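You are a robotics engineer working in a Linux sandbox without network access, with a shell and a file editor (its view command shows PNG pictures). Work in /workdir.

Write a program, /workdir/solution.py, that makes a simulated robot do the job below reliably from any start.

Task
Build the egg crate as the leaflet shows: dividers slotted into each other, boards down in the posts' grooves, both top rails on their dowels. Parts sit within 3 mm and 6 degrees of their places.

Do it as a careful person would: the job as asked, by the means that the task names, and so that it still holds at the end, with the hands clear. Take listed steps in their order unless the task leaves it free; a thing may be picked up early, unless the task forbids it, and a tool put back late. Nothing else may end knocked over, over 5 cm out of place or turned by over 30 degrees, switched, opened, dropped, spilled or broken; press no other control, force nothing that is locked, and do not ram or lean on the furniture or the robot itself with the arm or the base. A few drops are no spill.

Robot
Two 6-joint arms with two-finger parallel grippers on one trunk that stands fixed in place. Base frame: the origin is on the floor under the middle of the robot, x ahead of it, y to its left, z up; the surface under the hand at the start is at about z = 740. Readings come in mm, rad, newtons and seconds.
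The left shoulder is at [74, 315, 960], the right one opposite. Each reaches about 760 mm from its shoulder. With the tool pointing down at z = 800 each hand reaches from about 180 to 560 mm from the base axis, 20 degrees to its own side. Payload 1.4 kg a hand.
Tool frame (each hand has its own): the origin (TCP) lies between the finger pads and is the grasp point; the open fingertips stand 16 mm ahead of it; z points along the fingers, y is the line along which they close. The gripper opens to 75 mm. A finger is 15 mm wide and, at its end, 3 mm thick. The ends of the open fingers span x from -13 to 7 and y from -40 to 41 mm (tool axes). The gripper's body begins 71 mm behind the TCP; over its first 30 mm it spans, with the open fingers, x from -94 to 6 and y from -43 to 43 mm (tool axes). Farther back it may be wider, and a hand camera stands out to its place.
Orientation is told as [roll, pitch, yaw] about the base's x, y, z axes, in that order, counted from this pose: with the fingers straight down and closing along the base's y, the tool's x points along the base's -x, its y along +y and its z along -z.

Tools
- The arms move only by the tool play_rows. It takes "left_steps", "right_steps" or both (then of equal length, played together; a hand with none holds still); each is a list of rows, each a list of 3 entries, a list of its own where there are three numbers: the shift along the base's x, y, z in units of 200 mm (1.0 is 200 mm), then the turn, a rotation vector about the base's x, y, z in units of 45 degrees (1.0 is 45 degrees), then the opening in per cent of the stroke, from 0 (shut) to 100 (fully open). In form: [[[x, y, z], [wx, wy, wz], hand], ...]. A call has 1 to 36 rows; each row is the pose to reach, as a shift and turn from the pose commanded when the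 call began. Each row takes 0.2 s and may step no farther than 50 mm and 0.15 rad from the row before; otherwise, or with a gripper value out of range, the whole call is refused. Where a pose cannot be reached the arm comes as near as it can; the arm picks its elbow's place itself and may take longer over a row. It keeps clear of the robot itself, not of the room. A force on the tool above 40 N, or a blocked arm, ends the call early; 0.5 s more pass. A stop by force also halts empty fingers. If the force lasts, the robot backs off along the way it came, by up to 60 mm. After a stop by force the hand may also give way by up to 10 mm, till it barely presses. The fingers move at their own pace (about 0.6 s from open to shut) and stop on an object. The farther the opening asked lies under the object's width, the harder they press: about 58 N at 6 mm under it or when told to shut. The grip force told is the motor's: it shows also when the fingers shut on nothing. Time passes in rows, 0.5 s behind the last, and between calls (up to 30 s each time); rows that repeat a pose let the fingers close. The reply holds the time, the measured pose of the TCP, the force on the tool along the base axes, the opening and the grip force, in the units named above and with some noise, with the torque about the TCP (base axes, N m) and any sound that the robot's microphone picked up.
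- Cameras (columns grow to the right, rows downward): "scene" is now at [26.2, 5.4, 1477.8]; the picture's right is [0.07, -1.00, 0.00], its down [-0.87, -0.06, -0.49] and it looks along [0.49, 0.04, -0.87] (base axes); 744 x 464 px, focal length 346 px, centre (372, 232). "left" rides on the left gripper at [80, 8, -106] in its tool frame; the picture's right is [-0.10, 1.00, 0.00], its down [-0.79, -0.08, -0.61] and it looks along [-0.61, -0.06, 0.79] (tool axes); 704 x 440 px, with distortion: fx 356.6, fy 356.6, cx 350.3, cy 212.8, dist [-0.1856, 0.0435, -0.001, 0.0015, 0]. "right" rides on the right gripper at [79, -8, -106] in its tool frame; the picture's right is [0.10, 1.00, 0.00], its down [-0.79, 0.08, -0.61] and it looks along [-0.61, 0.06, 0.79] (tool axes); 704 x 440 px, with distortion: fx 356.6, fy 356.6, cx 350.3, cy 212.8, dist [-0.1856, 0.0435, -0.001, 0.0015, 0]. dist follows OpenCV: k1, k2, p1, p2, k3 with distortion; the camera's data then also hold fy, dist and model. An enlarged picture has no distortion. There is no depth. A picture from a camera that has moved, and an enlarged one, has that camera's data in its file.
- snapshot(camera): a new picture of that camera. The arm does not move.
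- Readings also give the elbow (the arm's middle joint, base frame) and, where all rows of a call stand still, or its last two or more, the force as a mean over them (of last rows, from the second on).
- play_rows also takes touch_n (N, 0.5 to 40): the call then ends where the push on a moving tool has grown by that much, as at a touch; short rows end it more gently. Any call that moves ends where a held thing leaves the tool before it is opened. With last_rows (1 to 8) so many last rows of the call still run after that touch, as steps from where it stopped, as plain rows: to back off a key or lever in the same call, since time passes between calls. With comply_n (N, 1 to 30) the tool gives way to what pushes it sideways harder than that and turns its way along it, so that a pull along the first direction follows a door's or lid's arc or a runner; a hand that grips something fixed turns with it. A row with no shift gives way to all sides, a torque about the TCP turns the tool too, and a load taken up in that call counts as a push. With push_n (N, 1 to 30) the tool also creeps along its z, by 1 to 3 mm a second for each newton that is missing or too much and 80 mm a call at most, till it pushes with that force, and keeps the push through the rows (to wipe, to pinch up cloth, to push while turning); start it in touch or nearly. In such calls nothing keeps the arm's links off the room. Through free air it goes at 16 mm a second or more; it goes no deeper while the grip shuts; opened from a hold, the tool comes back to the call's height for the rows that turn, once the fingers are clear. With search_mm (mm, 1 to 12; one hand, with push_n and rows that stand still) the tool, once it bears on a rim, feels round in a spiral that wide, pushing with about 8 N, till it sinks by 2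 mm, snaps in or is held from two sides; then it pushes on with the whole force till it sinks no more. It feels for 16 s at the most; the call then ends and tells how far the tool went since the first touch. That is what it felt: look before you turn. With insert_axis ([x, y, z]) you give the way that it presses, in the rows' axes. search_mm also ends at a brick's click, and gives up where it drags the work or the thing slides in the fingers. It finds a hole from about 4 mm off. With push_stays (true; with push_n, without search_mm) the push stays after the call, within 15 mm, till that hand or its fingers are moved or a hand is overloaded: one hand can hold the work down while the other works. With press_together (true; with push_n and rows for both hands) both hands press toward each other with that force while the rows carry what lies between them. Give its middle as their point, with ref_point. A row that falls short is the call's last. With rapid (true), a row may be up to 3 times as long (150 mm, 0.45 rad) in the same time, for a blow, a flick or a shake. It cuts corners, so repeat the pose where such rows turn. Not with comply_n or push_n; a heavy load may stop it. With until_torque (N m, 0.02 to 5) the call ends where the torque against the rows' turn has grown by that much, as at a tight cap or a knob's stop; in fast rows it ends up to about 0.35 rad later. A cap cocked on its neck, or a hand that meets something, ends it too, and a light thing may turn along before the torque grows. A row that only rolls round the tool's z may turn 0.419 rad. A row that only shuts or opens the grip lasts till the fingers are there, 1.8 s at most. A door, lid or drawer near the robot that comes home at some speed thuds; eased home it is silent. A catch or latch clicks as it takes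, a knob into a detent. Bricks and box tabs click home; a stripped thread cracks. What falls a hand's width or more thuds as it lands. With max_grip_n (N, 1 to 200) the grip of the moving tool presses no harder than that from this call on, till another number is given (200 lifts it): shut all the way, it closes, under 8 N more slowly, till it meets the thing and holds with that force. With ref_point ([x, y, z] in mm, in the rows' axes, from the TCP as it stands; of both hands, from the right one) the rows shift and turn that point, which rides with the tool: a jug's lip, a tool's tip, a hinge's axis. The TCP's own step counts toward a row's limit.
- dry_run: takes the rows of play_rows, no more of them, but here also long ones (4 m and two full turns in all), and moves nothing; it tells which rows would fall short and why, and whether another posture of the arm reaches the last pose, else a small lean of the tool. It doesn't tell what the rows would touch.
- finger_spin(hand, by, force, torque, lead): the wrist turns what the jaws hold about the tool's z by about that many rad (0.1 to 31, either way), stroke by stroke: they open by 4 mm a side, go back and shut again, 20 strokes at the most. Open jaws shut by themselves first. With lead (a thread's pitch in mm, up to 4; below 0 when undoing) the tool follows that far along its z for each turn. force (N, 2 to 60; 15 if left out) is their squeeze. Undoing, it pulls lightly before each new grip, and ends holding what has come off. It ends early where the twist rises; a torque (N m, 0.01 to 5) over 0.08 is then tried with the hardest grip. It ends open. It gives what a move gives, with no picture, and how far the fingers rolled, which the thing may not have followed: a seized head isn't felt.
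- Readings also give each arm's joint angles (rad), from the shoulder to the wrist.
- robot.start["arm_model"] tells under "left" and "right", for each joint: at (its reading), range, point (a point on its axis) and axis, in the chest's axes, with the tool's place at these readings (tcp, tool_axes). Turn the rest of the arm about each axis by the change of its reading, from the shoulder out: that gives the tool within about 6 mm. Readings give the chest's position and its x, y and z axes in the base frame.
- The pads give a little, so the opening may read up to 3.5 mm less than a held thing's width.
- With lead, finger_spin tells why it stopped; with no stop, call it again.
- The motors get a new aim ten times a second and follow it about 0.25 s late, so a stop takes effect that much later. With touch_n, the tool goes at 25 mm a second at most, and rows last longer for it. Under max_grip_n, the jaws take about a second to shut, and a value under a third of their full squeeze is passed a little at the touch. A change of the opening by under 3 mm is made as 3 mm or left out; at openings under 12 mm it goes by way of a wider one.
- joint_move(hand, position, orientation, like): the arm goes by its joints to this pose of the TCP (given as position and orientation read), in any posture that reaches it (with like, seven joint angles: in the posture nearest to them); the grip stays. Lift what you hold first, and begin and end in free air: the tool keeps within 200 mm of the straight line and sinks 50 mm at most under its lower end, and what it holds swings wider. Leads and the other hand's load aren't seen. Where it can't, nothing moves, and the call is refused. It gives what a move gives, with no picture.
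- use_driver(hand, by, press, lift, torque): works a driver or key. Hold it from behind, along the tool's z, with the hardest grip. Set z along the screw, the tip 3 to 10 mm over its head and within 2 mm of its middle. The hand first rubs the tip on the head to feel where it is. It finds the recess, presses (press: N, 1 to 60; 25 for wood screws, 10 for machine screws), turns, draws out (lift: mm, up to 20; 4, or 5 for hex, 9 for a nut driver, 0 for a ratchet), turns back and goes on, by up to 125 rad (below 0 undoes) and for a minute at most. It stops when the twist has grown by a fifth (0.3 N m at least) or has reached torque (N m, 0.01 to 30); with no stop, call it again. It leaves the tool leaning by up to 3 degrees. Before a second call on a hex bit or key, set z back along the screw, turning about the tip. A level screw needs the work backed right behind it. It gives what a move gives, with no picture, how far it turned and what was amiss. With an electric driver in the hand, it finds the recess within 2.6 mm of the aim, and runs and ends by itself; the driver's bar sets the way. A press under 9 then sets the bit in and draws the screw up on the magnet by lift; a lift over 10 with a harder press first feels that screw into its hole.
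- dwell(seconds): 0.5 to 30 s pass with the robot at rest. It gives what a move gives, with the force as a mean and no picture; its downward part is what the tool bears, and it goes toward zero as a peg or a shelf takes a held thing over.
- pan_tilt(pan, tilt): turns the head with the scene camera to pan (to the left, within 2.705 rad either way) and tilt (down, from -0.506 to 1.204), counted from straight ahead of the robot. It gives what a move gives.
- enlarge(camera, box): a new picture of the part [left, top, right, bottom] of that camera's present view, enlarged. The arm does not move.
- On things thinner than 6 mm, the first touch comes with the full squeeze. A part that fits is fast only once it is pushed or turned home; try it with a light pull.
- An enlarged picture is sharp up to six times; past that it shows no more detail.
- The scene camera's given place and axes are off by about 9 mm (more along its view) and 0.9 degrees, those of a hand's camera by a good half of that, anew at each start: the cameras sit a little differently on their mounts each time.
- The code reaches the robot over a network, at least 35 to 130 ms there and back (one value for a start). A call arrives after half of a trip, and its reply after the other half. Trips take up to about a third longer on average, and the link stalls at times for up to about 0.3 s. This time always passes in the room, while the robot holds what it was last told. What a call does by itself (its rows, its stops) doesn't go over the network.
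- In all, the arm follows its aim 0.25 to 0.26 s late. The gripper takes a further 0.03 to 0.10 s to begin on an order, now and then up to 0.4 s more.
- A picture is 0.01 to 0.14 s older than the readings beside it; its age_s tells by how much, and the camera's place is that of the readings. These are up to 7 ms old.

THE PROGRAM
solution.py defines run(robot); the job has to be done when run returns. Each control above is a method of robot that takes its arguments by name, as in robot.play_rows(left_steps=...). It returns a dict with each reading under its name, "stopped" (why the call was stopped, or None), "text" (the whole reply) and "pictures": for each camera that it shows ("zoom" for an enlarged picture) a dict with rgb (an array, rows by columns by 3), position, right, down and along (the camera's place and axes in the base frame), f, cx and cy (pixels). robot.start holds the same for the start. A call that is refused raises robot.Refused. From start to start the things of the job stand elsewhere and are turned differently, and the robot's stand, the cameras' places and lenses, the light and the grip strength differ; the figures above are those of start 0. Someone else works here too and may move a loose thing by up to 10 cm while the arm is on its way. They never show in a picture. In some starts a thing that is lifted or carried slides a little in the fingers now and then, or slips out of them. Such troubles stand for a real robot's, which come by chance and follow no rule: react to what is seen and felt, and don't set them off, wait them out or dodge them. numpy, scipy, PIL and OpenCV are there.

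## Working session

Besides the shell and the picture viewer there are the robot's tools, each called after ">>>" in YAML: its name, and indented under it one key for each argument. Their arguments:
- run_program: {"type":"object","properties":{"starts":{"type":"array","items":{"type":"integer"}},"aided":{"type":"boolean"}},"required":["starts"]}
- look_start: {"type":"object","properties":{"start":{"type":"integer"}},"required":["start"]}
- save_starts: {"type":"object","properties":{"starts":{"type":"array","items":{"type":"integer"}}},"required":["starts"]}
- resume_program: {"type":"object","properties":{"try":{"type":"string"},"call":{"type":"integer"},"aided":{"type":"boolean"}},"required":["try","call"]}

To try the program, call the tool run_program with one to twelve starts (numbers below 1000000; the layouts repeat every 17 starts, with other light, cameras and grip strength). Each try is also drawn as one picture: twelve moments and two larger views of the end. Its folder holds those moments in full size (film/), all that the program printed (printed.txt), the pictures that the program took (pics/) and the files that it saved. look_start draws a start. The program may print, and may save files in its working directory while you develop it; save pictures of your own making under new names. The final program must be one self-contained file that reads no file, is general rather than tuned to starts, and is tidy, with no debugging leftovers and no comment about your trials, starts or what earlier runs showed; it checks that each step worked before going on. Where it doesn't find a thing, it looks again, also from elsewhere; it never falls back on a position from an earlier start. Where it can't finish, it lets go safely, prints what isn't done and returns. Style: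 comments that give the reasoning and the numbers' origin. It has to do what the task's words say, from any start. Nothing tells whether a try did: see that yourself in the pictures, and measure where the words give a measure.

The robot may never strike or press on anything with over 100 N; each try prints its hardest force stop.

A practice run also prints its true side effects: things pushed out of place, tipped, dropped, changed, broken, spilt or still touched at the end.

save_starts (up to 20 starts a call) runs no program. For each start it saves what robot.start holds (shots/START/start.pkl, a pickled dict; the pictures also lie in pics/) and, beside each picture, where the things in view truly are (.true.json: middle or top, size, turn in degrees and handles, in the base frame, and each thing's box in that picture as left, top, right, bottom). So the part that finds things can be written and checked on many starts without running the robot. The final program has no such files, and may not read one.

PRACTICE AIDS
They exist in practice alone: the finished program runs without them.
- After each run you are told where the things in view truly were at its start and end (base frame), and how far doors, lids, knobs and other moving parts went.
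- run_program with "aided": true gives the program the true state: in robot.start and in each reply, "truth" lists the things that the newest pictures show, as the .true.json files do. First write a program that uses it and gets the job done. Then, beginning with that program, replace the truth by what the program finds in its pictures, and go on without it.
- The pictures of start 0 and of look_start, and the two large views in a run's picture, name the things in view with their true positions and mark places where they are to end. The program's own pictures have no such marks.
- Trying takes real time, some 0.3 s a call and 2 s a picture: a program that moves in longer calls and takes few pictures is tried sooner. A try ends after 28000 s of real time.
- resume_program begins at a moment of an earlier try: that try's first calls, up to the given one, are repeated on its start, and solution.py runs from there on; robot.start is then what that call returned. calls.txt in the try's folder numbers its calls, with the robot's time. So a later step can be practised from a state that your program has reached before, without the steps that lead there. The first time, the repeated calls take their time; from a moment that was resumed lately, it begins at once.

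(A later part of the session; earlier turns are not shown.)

View /workdir/dev/a.png

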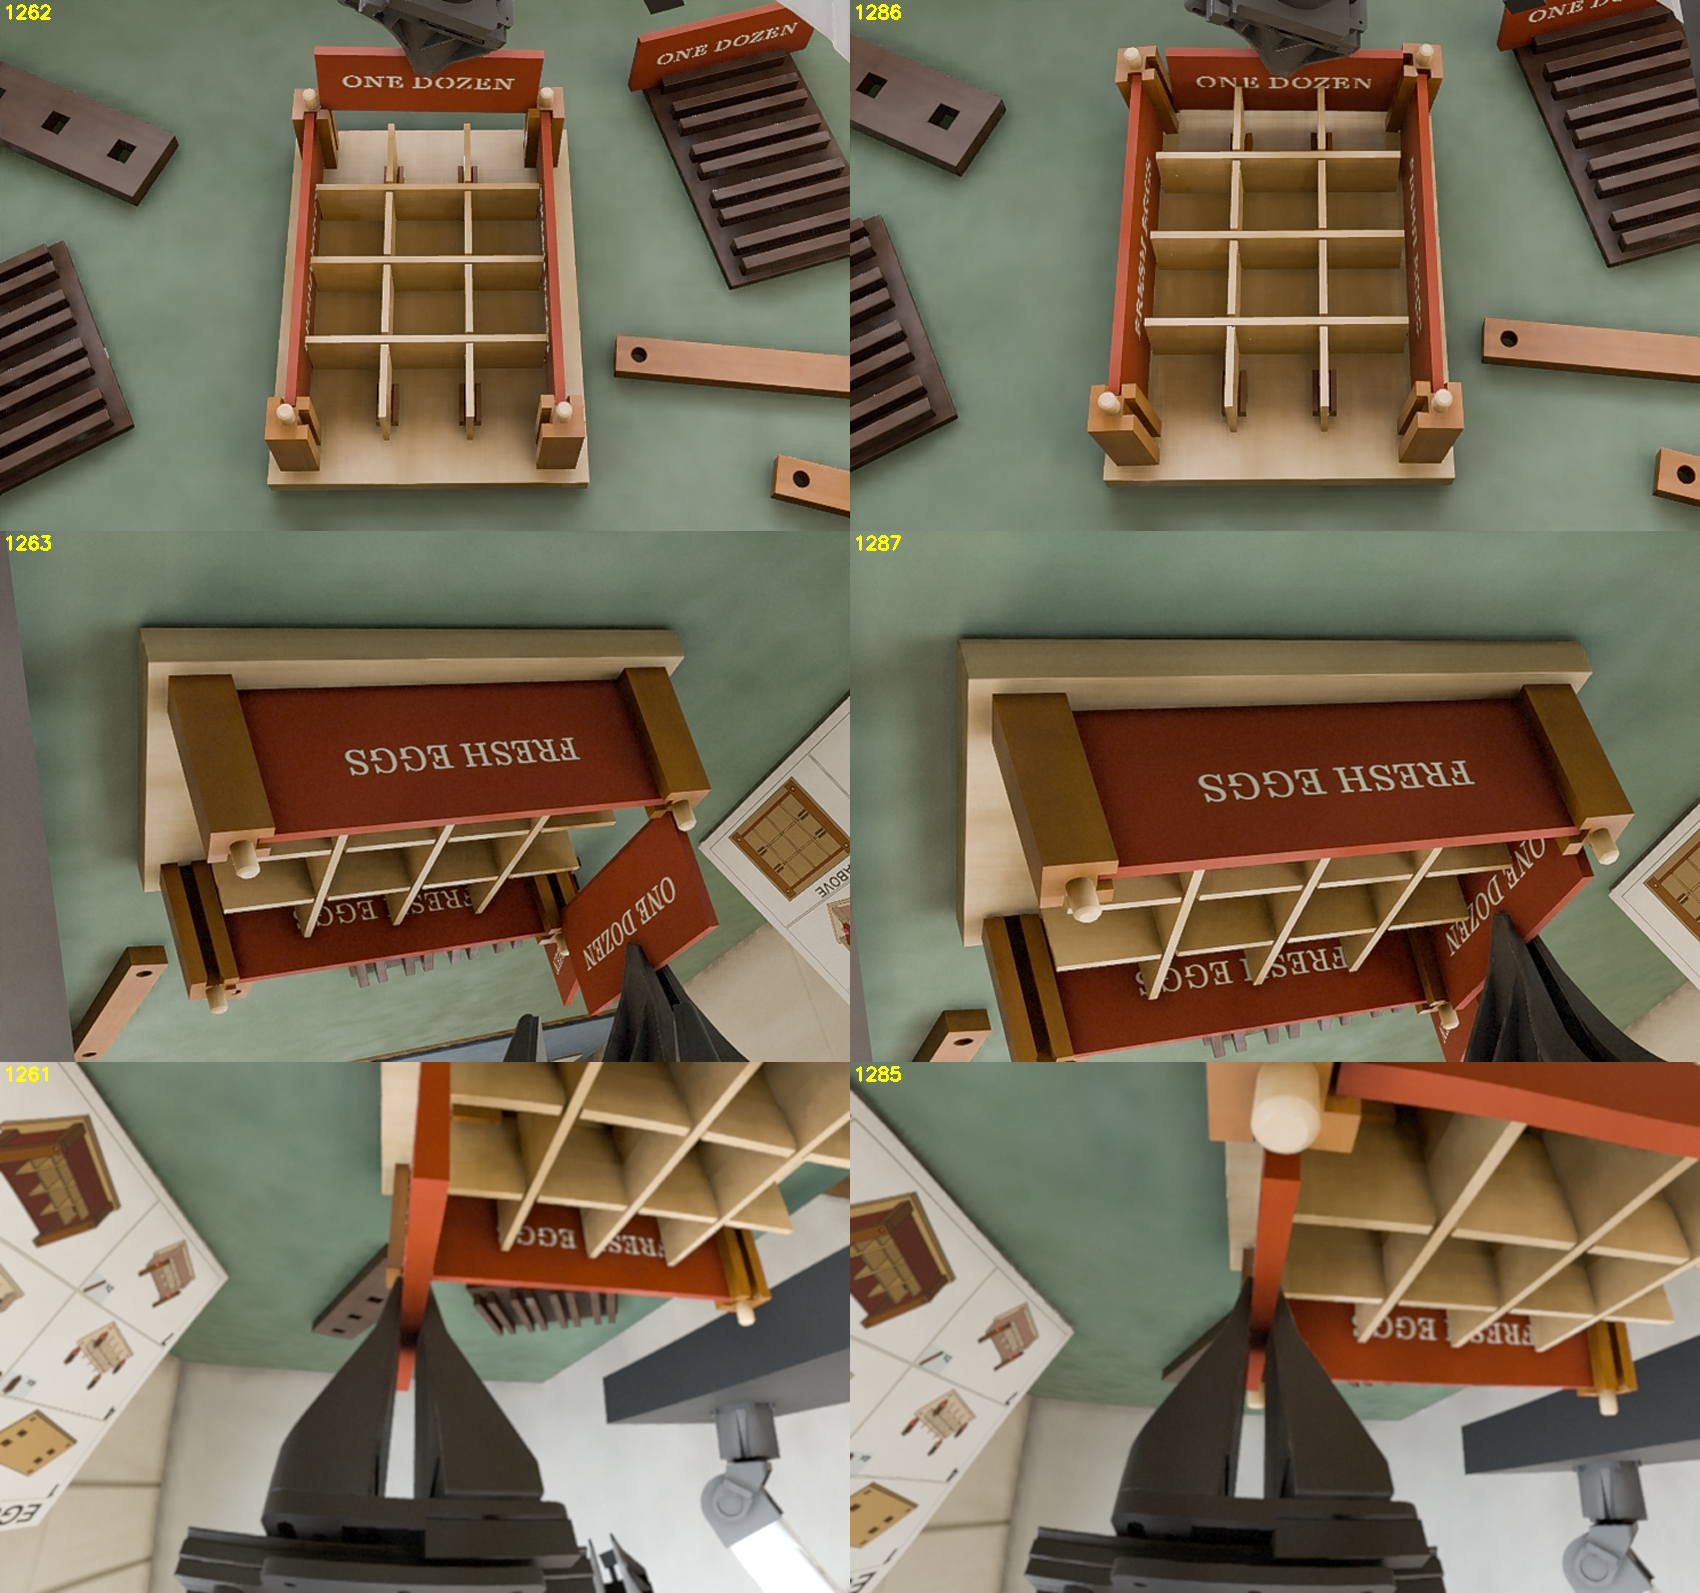

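```bash
cd /workdir; export OMP_NUM_THREADS=1; cat > dev/t30.py <<'E'
import numpy as np,glob,re
np.set_printoptions(precision=2,suppress=True,linewidth=200)
for d in sorted(glob.glob('runs/02[57]_start*')):
    A=np.loadtxt(d+'/pulses.txt'); out=d[5:]
    for side in (1,-1):
        B=A[A[:,1]==side]; ch=B[:,10:16]; st=B[:,16:22]
        m=[[np.median(st[np.sign(ch[:,j])==s,j]) if (np.sign(ch[:,j])==s).any() else np.nan for j in range(6)] for s in (1,-1)]
        out+='  '+' '.join('%4.1f/%4.1f'%(a,b) for a,b in zip(*m))+' |'
    print(out)
E
python3 dev/t30.py; for d in runs/02[57]_start*; do echo $d $(grep -E "lowered \[[56][0-9]\.[0-9] [56][0-9]" $d/log.txt | sed -E 's/.*-> \[([^ ]+) ([^ ]+) ([^ ]+).*/(\1 \2 \3)/' | head -9); done
```

```text
025_start14   0.1/ 0.0 -0.1/ 0.1  0.0/-0.1 -0.1/-0.1 -0.2/ 0.0  0.1/ 0.0 |   0.1/-0.0 -0.1/-0.1  0.1/ 0.2 -0.0/-0.2  0.0/ 0.1  0.0/-0.1 |
025_start19   0.0/ 0.0 -0.0/ 0.1  0.0/-0.2  0.1/-0.1  0.1/ 0.1  0.1/ 0.1 |   0.0/ 0.0  0.1/-0.1  0.0/ 0.2 -0.1/ 0.0  0.2/-0.0  0.0/-0.0 |
025_start24   0.2/ 0.1 -0.0/ 0.0 -0.1/ 0.1 -0.1/ 0.0 -0.1/-0.2  0.2/ 0.0 |   0.0/ 0.1 -0.0/-0.1  0.0/-0.0 -0.1/-0.1  0.0/ 0.0  0.2/ 0.2 |
025_start27   0.0/-0.0  0.1/ 0.2 -0.1/ 0.0  0.1/-0.4  0.2/ 0.0  0.1/-0.0 |   0.0/ 0.1 -0.1/ 0.2  0.3/ 0.0 -0.2/ 0.5 -0.2/-0.1  0.1/-0.1 |
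025_start34   0.1/-0.1 -0.1/ 0.1  0.2/-0.1  0.1/ 0.4  0.1/ 0.0 -0.2/-0.1 |  -0.0/ 0.2 -0.1/-0.2  0.0/ 0.2  0.0/-0.1  0.2/ 0.1 -0.0/ 0.1 |
025_start35   0.1/ 0.0 -0.1/-0.1  0.2/ nan  0.1/ 0.0  0.0/ 0.2  0.1/-0.1 |  -0.0/ 0.0 -0.1/ 0.0  0.1/ nan -0.2/ 0.0 -0.2/-0.2  0.1/ 0.0 |
025_start36  -0.0/ 0.0  0.2/ 0.0  0.0/-0.1 -0.0/ 0.1  0.2/ 0.1  0.1/ 0.2 |   0.2/ 0.0  0.0/ 0.0  0.0/ 0.1 -0.3/ 0.0  0.2/-0.0  0.1/-0.1 |
025_start37  -0.0/ 0.1  0.0/ 0.0 -0.1/ 0.0 -0.0/ 0.2  0.0/-0.1  0.2/ 0.1 |   0.0/ 0.0 -0.1/-0.1  0.1/-0.1  0.0/ 0.1 -0.2/-0.0  0.1/ 0.2 |
025_start38   0.0/-0.1  0.0/-0.1 -0.1/-0.1  0.1/-0.3  0.0/-0.0  0.1/ 0.1 |  -0.2/ 0.2 -0.3/ 0.2  0.5/ nan -0.1/ 0.3  0.1/ 0.1  0.1/ 0.2 |
025_start39   0.2/ 0.1  0.0/-0.1 -0.3/-0.0  0.1/-0.2 -0.0/ 0.1 -0.1/-0.1 |   0.1/ 0.1 -0.0/ 0.1 -0.1/ 0.0 -0.1/-0.1  0.1/ 0.2 -0.1/-0.2 |
025_start40  -0.2/ 0.1 -0.1/ 0.1  0.2/ 0.0 -0.0/ 0.0  0.1/-0.0 -0.0/ 0.4 |   0.0/ 0.0 -0.1/-0.1  0.1/-0.1 -0.1/ 0.1 -0.2/-0.1  0.1/-0.0 |
025_start45  -0.0/ 0.1  0.0/ 0.1 -0.0/ 0.0 -0.1/ 0.1 -0.1/-0.1 -0.0/ 0.0 |   0.2/ 0.1 -0.0/-0.2  0.1/ 0.0  0.2/ 0.1 -0.3/-0.2  0.2/ 0.0 |
027_start51   0.2/-0.1 -0.0/ 0.1  0.4/-0.1 -0.0/ 0.3  0.0/ 0.1  0.0/-0.2 |   0.0/ 0.2 -0.1/-0.2 -0.0/ 0.2  0.2/-0.2  0.3/ 0.0 -0.1/ 0.1 |
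027_start52  -0.1/ 0.1 -0.0/-0.1  0.1/ nan  0.2/ 0.1  0.1/ 0.2 -0.1/-0.1 |  -0.0/-0.1  0.0/ 0.0  0.3/ nan -0.1/ 0.1 -0.2/-0.2  0.1/ 0.0 |
027_start53   0.1/-0.1 -0.0/ 0.1 -0.1/-0.0  0.1/-0.2  0.2/ 0.2  0.1/ 0.1 |  -0.1/-0.0  0.1/-0.2 -0.1/ 0.5 -0.1/-0.4  0.2/-0.2  0.0/-0.0 |
027_start54   0.0/ 0.1 -0.0/ 0.0  0.0/ nan  0.0/ 0.1  0.0/-0.1 -0.0/ 0.3 |  -0.1/-0.0  0.0/-0.0  0.0/-0.1  0.2/ 0.1 -0.2/-0.1  0.0/ 0.2 |
027_start55   0.0/-0.0  0.1/-0.2 -0.3/ 0.2  0.0/-0.2  0.0/-0.1  0.1/ 0.2 |   0.1/ 0.2 -0.3/ 0.0  0.5/-0.2  0.1/ 0.4  0.2/ 0.2  0.1/ 0.3 |
027_start56   0.3/ 0.1 -0.1/ 0.2  0.3/-0.0  0.3/ 0.1  0.1/ 0.1 -0.0/-0.1 |  -0.1/ 0.2  0.0/ 0.1 -0.0/ 0.0 -0.2/-0.2  0.0/ 0.0 -0.2/ 0.0 |
027_start57   0.1/ 0.0  0.0/ 0.3  0.3/-0.0  0.6/-0.1  0.3/ 0.3  0.2/ 0.2 |  -0.0/ 0.2  0.0/-0.0 -0.0/ 0.0  0.1/-0.2 -0.2/-0.1  0.0/ 0.0 |
027_start58   0.0/ 0.1  0.0/-0.2  0.0/ 0.1 -0.3/ 0.2  0.5/-0.2 -0.0/ 0.1 |   0.8/-0.5  0.6/-0.6  0.6/ 0.8  0.8/-0.5  0.4/-0.3  0.5/-0.2 |
027_start59   0.0/ 0.0 -0.1/-0.0 -0.1/ 0.2  0.4/ 0.2  0.1/ 0.1 -0.1/-0.1 |  -0.0/-0.0 -0.2/-0.1  0.0/ 0.0  0.3/ 0.1 -0.0/-0.2 -0.1/-0.1 |
027_start60   0.1/ 0.1 -0.1/ 0.1 -0.1/-0.1 -0.0/-0.2  0.1/-0.0 -0.1/-0.0 |   0.1/ 0.0 -0.1/-0.0  0.0/-0.2 -0.2/ 0.0  0.1/ 0.1 -0.1/-0.1 |
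027_start61   0.1/-0.1  0.0/ 0.2 -0.2/ 0.0 -0.1/-0.5  0.1/ 0.1  0.2/-0.1 |   0.1/ 0.3  0.0/ 0.1  0.0/ nan  0.2/ 0.2 -0.1/-0.3 -0.1/ 0.1 |
027_start62   0.0/-0.0 -0.0/ 0.1  nan/ 0.1 -0.2/ 0.0 -0.2/-0.1  0.0/-0.1 |   0.1/ 0.3 -0.1/-0.0  0.0/-0.1 -0.0/ 0.2 -0.1/-0.1  0.0/ 0.3 |
runs/025_start14 (-0.8 0.1 0.7) (-0.8 0.0 0.6) (-0.3 -0.5 2.5) (0.9 0.3 0.7)
runs/025_start19 (-1.1 0.2 1.1) (-0.2 0.1 0.3) (-1.2 0.6 0.5) (1.9 0.2 0.4)
runs/025_start24 (-1.1 0.0 4.2) (0.1 0.6 0.5) (1.3 0.2 0.2) (4.8 -2.7 50.5) (0.8 -0.2 0.8)
runs/025_start27 (1.2 0.4 0.3) (1.1 0.0 0.2) (0.7 0.3 0.9) (0.3 -0.7 1.2)
runs/025_start34 (1.2 -0.8 0.8) (1.1 0.7 0.9) (0.1 -0.1 0.3) (0.6 -0.1 1.1)
runs/025_start35 (1.1 0.4 1.1) (0.8 -0.2 0.5) (0.5 0.0 0.4) (1.2 0.3 1.0)
runs/025_start36 (-0.9 0.3 0.5) (-0.0 1.7 1.1) (-1.5 0.5 1.0)
runs/025_start37 (-1.4 0.4 1.0) (-0.8 0.1 0.6) (-0.9 0.4 2.5) (-0.3 -0.3 0.5)
runs/025_start38 (-0.7 -0.3 -0.1) (-1.1 0.7 0.0) (0.6 -0.4 1.2) (0.8 -0.3 1.6)
runs/025_start39 (1.4 0.3 0.1) (0.9 -0.2 0.7) (0.2 -0.4 2.1) (0.8 0.2 0.3)
runs/025_start40 (0.6 -0.0 0.6) (0.4 -0.0 0.8) (0.2 -0.3 1.0) (0.6 -0.8 2.0)
runs/025_start45 (-0.9 0.1 0.8) (0.1 -0.2 0.2) (0.5 -1.0 1.4) (0.9 -0.2 2.0)
runs/027_start51 (0.9 0.0 1.1) (1.2 0.5 0.8) (0.5 0.1 0.2) (0.9 0.4 1.5)
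runs/027_start52 (0.6 -0.0 0.9) (0.9 0.0 0.3) (-0.1 -0.2 0.7) (0.6 -0.0 1.0)
runs/027_start53 (-1.3 0.4 0.7) (-0.9 0.1 0.6) (-0.4 -0.7 1.0) (-0.9 -0.6 1.0)
runs/027_start54 (-1.0 0.1 1.0) (-0.6 0.0 0.0) (-1.5 -0.0 0.3) (-0.9 0.2 1.3)
runs/027_start55 (-1.8 0.7 0.4) (1.4 0.1 0.4) (1.3 0.5 0.7) (1.2 -1.0 1.4)
runs/027_start56 (-0.4 -0.7 1.5) (0.9 -0.5 0.4) (0.1 -0.9 1.7) (0.2 -0.2 0.7)
runs/027_start57 (0.8 -0.0 1.0) (1.1 0.7 3.8) (-6.0 -1.2 22.5) (0.5 0.3 4.8) (-1.2 0.3 4.9) (0.9 0.6 4.4) (0.6 1.1 4.7) (0.8 0.5 0.5)
runs/027_start58 (1.3 -0.2 1.1) (0.6 0.7 1.0) (3.0 2.3 12.7) (2.6 2.3 12.8) (3.0 2.5 12.4) (-2.5 1.2 11.8) (2.1 2.3 13.3) (2.4 2.9 11.1) (0.3 1.8 2.0)
runs/027_start59 (0.9 -0.1 0.9) (0.6 -0.3 1.1) (3.8 -0.9 11.2) (2.1 -0.1 -0.1) (1.6 -0.2 1.1)
runs/027_start60 (1.3 -0.2 0.3) (0.8 -0.1 1.3) (0.3 1.1 0.6) (1.4 0.6 0.9)
runs/027_start61 (0.2 0.1 1.1) (1.1 0.5 0.7) (0.6 -0.3 1.2) (0.6 -0.3 1.3)
runs/027_start62 (0.9 0.2 0.8) (0.2 0.3 -0.2) (0.6 -0.2 1.1) (0.4 -1.9 0.6)
```

```bash
cd /workdir; ls dev dev/src* runs | head -120; wc -l dev/src/* 2>/dev/null; cat dev/build.sh
```

```text
dev:
a.png
b.png
bak
base.py
build.sh
crop.py
drop.py
e1.py
e10.py
e11.py
e12.py
e2.py
e3.py
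e4.py
e5.py
e6.py
e7.py
e8.py
e9.py
ed.py
ev.py
fit4.pkl
groups.pkl
hook.py
kin0.py
kin_data.pkl
lay.py
layouts.pkl
lg.sh
lo.py
m0.png
m1.png
m2.png
mont.py
montage.py
o1.txt
o2.txt
p1.py
p2.py
raw.py
shapes0.py
slips.py
st.py
t1.py
t10.py
t11.py
t12.py
t13.py
t14.py
t15.py
t16.py
t17.py
t18.py
t19.py
t2.py
t20.py
t21.py
t22.py
t23.py
t24.py
t25.py
t26.py
t27.py
t28.py
t29.py
t3.py
t30.py
t4.py
t5.py
t6.py
t7.py
t8.py
t9.py
th.py

runs:
002_start1
003_start0
004_start0
005_start0
006_start0
007_start0
008_start0
009_start0
010_start0
011_start0
012_start0
012_start1
012_start2
013_start3
013_start4
013_start5
014_start0
015_start10
015_start12
015_start13
015_start3
015_start6
015_start9
016_start15
016_start7
017_start15
017_start7
018_start0
018_start11
018_start6
018_start7
019_start11
020_start17
020_start18
020_start19
020_start20
020_start21
020_start22
020_start25
020_start26
021_start13
021_start15
021_start17
#!/bin/bash
# build.sh [extra files...] : solution.py from src/*.py (+ dev extras)
cd /workdir; : > solution.py
first=1
for f in src/*.py "$@"; do [ $first = 1 ] || printf '\n\n' >> solution.py; first=0; cat $f >> solution.py; done
python3 -m py_compile solution.py && wc -l solution.pyls: cannot access 'dev/src*': No such file or directory
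```

```bash
cd /workdir; wc -l src/*; cat src/45_arm.py
```

```text
   190 src/10_geometry.py
   158 src/20_parts.py
   286 src/30_vision.py
   147 src/35_finding.py
   138 src/37_fallen.py
   151 src/40_kinematics.py
   223 src/45_arm.py
   268 src/50_bench.py
   519 src/60_plan.py
   599 src/70_job.py
  2679 total
# ----------------------------------------------------------------------------
# Driving a soft arm with friction, whose readings are off by degrees
# ----------------------------------------------------------------------------
ROW = 0.2
# Measured on the arms: how far a joint trails its command in steady motion; the shortest pulse that
# moves it at all, forth and back, with what each N m of load adds to that; the share of the rest
# of a pulse that it then follows, and how much that scatters.
TRAIL = np.array([0.42, 1.5, 0.9, 1.35, 1.15, 0.7]) * DEG
BREAKAWAY = np.array([[0.7, 0.28, 0.85, 1.34, 1.26, 0.91], [0.7, 0.1, 1.4, 1.46, 1.26, 0.91]]) * DEG
LOAD_FRICTION, LOAD_HELP = np.array([[0, 0.19, 0, 0.14, 0, 0], [0, 0.05, 0, 0.22, 0, 0]]) * DEG
FOLLOWS = np.array([0.85, 1.0, 0.77, 0.78, 0.74, 0.73])
SCATTER = np.array([0.07, 0.11, 0.16, 0.16, 0.13, 0.1]) * DEG
STIFFNESS = np.array([80, 80, 80, 10, 10, 10]) * 1000.0  # N mm per rad, from the give under known loads
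PLAY = np.array([0.05, 0, 0, 0, 0.035, 0.05]) * DEG  # gravity takes up the play of the three pitch joints
# The readings' errors are estimated from pictures as the work goes on: joint offsets, sag per N m,
# the place of the shoulder and that of the fingers on the flange. This is their covariance at first.
FIRST_DOUBT = np.diag(np.r_[np.full(6, 1.8 * DEG), np.array([0.01, 0.1, 0.15, 0.4, 0.3, 0.3]) * DEG,
                            spread((12, 12, 7), 0.5), spread(2, 0.6)] ** 2)
SUBSETS = (np.arange(1, 64)[:, None] >> np.arange(6)) & 1 > 0


class Halt(Exception):
    """Something that the step in hand cannot go on from."""


def gravity_torques(frames):
    """The weight's torque on each joint in N m, with rough masses: it only scales the fitted sag."""
    at = [T[..., :3, 3] for T in frames]
    hand = at[6] - 40 * frames[6][..., :3, 0] - 85 * frames[6][..., :3, 2]
    loads = [(1, (at[1] + at[2]) / 2, 0.0137), (2, (at[2] + at[3]) / 2, 0.0098), (3, (at[3] + at[4]) / 2, 0.0044),
             (4, at[4], 0.0039), (5, hand, 0.0069)]
    return np.stack([sum((np.cross(c - at[j], -EZ * weight) * frames[j][..., :3, AXES[j]]).sum(-1)
                         for link, c, weight in loads if link >= j) for j in range(6)], -1)


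class Arm:
    def __init__(self, robot, name):
        self.robot, self.name = robot, name
        self.side = 1 if name == "left" else -1
        x, y, _ = robot.start["arm_model"][name]["point"][0]
        self.shoulder = pose((x, y, round(robot.start["chest position"][2])))
        self.errors = np.zeros(24)
        self.errors[9] = 0.4 * DEG
        self.doubt = FIRST_DOUBT.copy()
        self.stickiness = np.zeros((2, 6))  # what this arm needs beyond BREAKAWAY
        self.hand, self.held, self.grip = Frame(np.eye(4)), None, 100.0
        self.q = self.aim = self.partner = None
        self.slack, self.mishaps = np.zeros(6), []
        self.read(robot.start)
        self.aim, self.in_step = self.q, False
        given = inv(chain(self.shoulder, self.q)[-1]) @ given_pose(robot.start["pictures"][name])
        self.camera = Frame(given, parent=self.hand)

    # -- where the hand truly is
    def bias(self, q, errors):
        return errors[:6] + errors[6:12] * gravity_torques(chain(self.shoulder, q)) + self.slack

    def links(self, q, errors=None):
        """The true poses of the links and the tool at the readings q."""
        errors = self.errors if errors is None else errors
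        frames = chain(nudge(self.shoulder, errors[12:18]), q + self.bias(q, errors))
        return frames[:6] + [nudge(frames[6], errors[18:])]

    def true_angles(self, tools):
        return joints_for(nudge(self.shoulder, self.errors[12:18]), tools @ inv(nudge(np.eye(4), self.errors[18:])))

    def solve(self, tools):
        """The readings at which the tool truly has these poses."""
        q = self.true_angles(tools)
        return q - self.bias(q - self.errors[:6], self.errors)

    def error_slopes(self):
        here = self.links(self.q)[-1]
        return np.array([twist_between(here, self.links(self.q, self.errors + 1e-4 * e)[-1])
                         for e in np.eye(24)]).T * 1e4

    def hand_doubt(self):
        H = self.error_slopes()
        return H @ self.doubt @ H.T

    def learn(self, covariance):
        """Takes over the hand's pose as fitted to pictures, and its covariance (a Kalman step)."""
        H = self.error_slopes()
        prior = H @ self.doubt @ H.T
        gain = self.doubt @ H.T @ np.linalg.inv(prior)
        keep = np.eye(24) - gain @ H
        self.doubt = keep @ self.doubt @ keep.T + gain @ covariance @ gain.T
        for _ in range(2):
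            self.errors = self.errors + gain @ twist_between(self.links(self.q)[-1], self.hand.local)
        self.hand.local = self.links(self.q)[-1]

    def read(self, reply):
        R = Rotation.from_euler("xyz", reply[self.name + "_orientation"]).as_matrix() @ DOWN
        before, self.q = self.q, joints_for(self.shoulder, pose(reply[self.name + "_position"], R))
        self.width = reply[self.name + "_gripper_width"]
        if before is not None:
            moved = self.q - before
            self.slack = np.clip(self.slack - moved, -PLAY, PLAY)
            # What the model leaves out, about 0.1 degrees a joint, changes as the arm moves; the play at once.
            self.doubt[:6, :6] += np.diag((0.1 * DEG) ** 2 * min(1, 0.001 + np.abs(moved).max() / 0.2)
                                          + (0.03 * DEG) ** 2 * (np.abs(moved) > 0.1 * DEG))
        self.hand.local = self.links(self.q)[-1]

    def has_lost(self):
        """The thinnest part reads 3 mm between the pads."""
        return self.held is not None and self.width < 1.2

    # -- commands
    def play(self, aims, **options):
        """Commands one row for each set of joint angles. Tells whether all rows ran."""
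        limit = np.array([47, 0.14]) * (3 if options.get("rapid") else 1)  # a little under what a row may step
        rows = []
        for aim in np.clip(aims, LOW - [0, 0, 6 * DEG, 0, 0, 0], HIGH):
            last = rows[-1] if rows else self.aim
            for parts in range(1, 100):
                between = np.linspace(last, aim, parts + 1)
                tools = chain(self.shoulder, between)[-1]
                steps = np.array([twist_between(A, B) for A, B in zip(tools, tools[1:])])
                if (np.linalg.norm(steps.reshape(-1, 2, 3), axis=2) < limit).all():
                    break
            rows += list(between[1:])
        for i in range(0, len(rows), 36):
            origin, *tools = chain(self.shoulder, np.array([self.aim] + rows[i:i + 36]))[-1]
            steps = [[((T[:3, 3] - origin[:3, 3]) / 200).tolist(),
                      (rotvec(T[:3, :3] @ origin[:3, :3].T) / (45 * DEG)).tolist(), self.grip] for T in tools]
            reply = self.robot.play_rows(**{self.name + "_steps": steps}, **options)
            self.read(reply)
            self.partner.read(reply)
            self.aim = rows[i:i + 36][-1]
            stopped = reply["stopped"] or ("it would meet the robot" if "robot's body" in reply["text"] else "")
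            if stopped:
                print(f"The {self.name} arm stopped: {stopped}")
                self.aim, self.in_step = self.q, False
            if "left the tool" in stopped or self.has_lost() or self.partner.has_lost():
                raise Halt("a part has slipped out of the fingers")
            if stopped:
                return False
        return True

    def synchronise(self):
        """Rows count from the commanded pose, which no reading tells; a joint move sets it anew."""
        T = chain(self.shoulder, self.q)[-1]
        try:
            reply = self.robot.joint_move(hand=self.name, position=T[:3, 3].tolist(),
                                          orientation=Rotation.from_matrix(T[:3, :3] @ DOWN).as_euler("xyz").tolist())
        except self.robot.Refused:
            return
        self.aim, self.in_step = self.q, True
        self.read(reply)

    def open_to(self, opening):
        self.grip = float(np.clip(100 * opening / STROKE, 0, 100))
        return self.play([self.q] * 3)

    def follow(self, path, speed=200.0, push=np.zeros(6)):
        """Runs through joint angles at about speed mm/s, each command ahead by what friction holds back."""
        path = np.vstack([self.q, path])
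        tools = chain(self.shoulder, path)[-1]
        legs = np.maximum(np.linalg.norm(np.diff(tools[:, :3, 3], axis=0), axis=1),
                          np.abs(np.diff(path, axis=0)).max(1) * 330)
        way = np.r_[0, np.cumsum(legs + 1e-6)]
        count = int(way[-1] / (speed * ROW)) + 3
        pace = np.minimum(np.minimum(np.arange(count), np.arange(count)[::-1]) + 0.7, 2.5)
        marks = np.r_[0, np.cumsum(pace)] / pace.sum() * way[-1]
        q = np.stack([np.interp(marks, way, joint) for joint in path.T], 1)
        # A joint that has next to no way to go is better left sticking.
        left = np.array([q[min(i + 3, count)] - q[max(i - 3, 0)] for i in range(1, count + 1)])
        lead = TRAIL * np.sign(np.diff(q, axis=0)) * (np.abs(left) > 0.15 * DEG)
        return self.play(np.vstack([q[1:] + lead, q[-1] + lead[-1], q[-1]]) + push)

    def line(self, start, goal, count=8):
        """Joint angles along the straight way between two true tool poses."""
        turn = rotvec(goal[:3, :3] @ start[:3, :3].T)
        return self.solve(np.array([pose(start[:3, 3] + s * (goal[:3, 3] - start[:3, 3]), rot(s * turn) @ start[:3, :3])
                                    for s in np.arange(1, count + 1) / count]))

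    def glide(self, goal, speed=60.0, **options):
        return self.follow(self.line(self.hand.world, goal), speed, **options)

    def pressing(self, force, point):
        """The lead of the joints' commands that makes a point of the hand exert a force."""
        return force @ point_slopes(self.links(self.q), point)[0] / STIFFNESS

    def pulse(self, change):
        """Moves joints by little: a short command past their friction, then back to where they should be."""
        way = (change < 0).astype(int), np.arange(6)
        load = gravity_torques(chain(self.shoulder, self.q))
        loaded = LOAD_FRICTION * np.abs(load) - LOAD_HELP * load * np.sign(change)
        size = (BREAKAWAY + self.stickiness)[way] + loaded + np.abs(change) / FOLLOWS
        before = self.q
        done = self.play([before + np.sign(change) * size] * 2 + [before + change], rapid=True)
        short = (np.abs(change) - (self.q - before) * np.sign(change)) * (change != 0)
        stuck = (change != 0) & (np.abs(self.q - before) < 0.08 * DEG)
        self.stickiness[way] += np.clip(0.35 * short / FOLLOWS, -0.2 * DEG, 0.2 * DEG) + 0.05 * DEG * stuck
        self.stickiness = np.clip(self.stickiness, -0.6 * DEG, 0.8 * DEG)
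        return done

    def settle(self, goal, measure, pulses=12):
        """Pulses the tool towards goal till measure @ (its twist from there) is within 1 in every row."""
        caution, last, best = 1.0, np.inf, np.inf
        for attempt in range(pulses + 1):
            miss = measure @ twist_between(goal, self.hand.world)
            worst = np.abs(miss).max()
            best = min(best, worst)
            # A miss that has grown and stays is a sign of contact, which more pulses only make worse.
            if worst < 1 or attempt == pulses or min(worst, last) > best + 3 and attempt:
                return worst
            caution, last = caution * 0.4 if 0.8 < worst / last < 1.25 else 1.0, worst
            frames = self.links(self.q)
            axes = np.array([T[:3, axis] for T, axis in zip(frames, AXES)]).T
            slopes = measure @ np.vstack([goal[:3, :3].T @ point_slopes(frames, frames[6][:3, 3])[0],
                                          goal[:3, :3].T @ axes])
            # Every joint that moves adds its own scatter, so as few are moved as will do, more if it stalls.
            options = []
            for used in SUBSETS:
                A = slopes[:, used]
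                reach = (A * A).sum(0)
                change = np.zeros(6)
                change[used] = -np.linalg.solve(A.T @ A + np.diag(0.04 * reach + 1.0), A.T @ miss)
                scatter = (reach * (SCATTER[used] ** 2 + (0.2 * change[used]) ** 2)).sum()
                options.append((((miss + slopes @ change) ** 2).sum() + caution * scatter, change))
            if not self.pulse(min(options, key=lambda option: option[0])[1]):
                return np.inf
```

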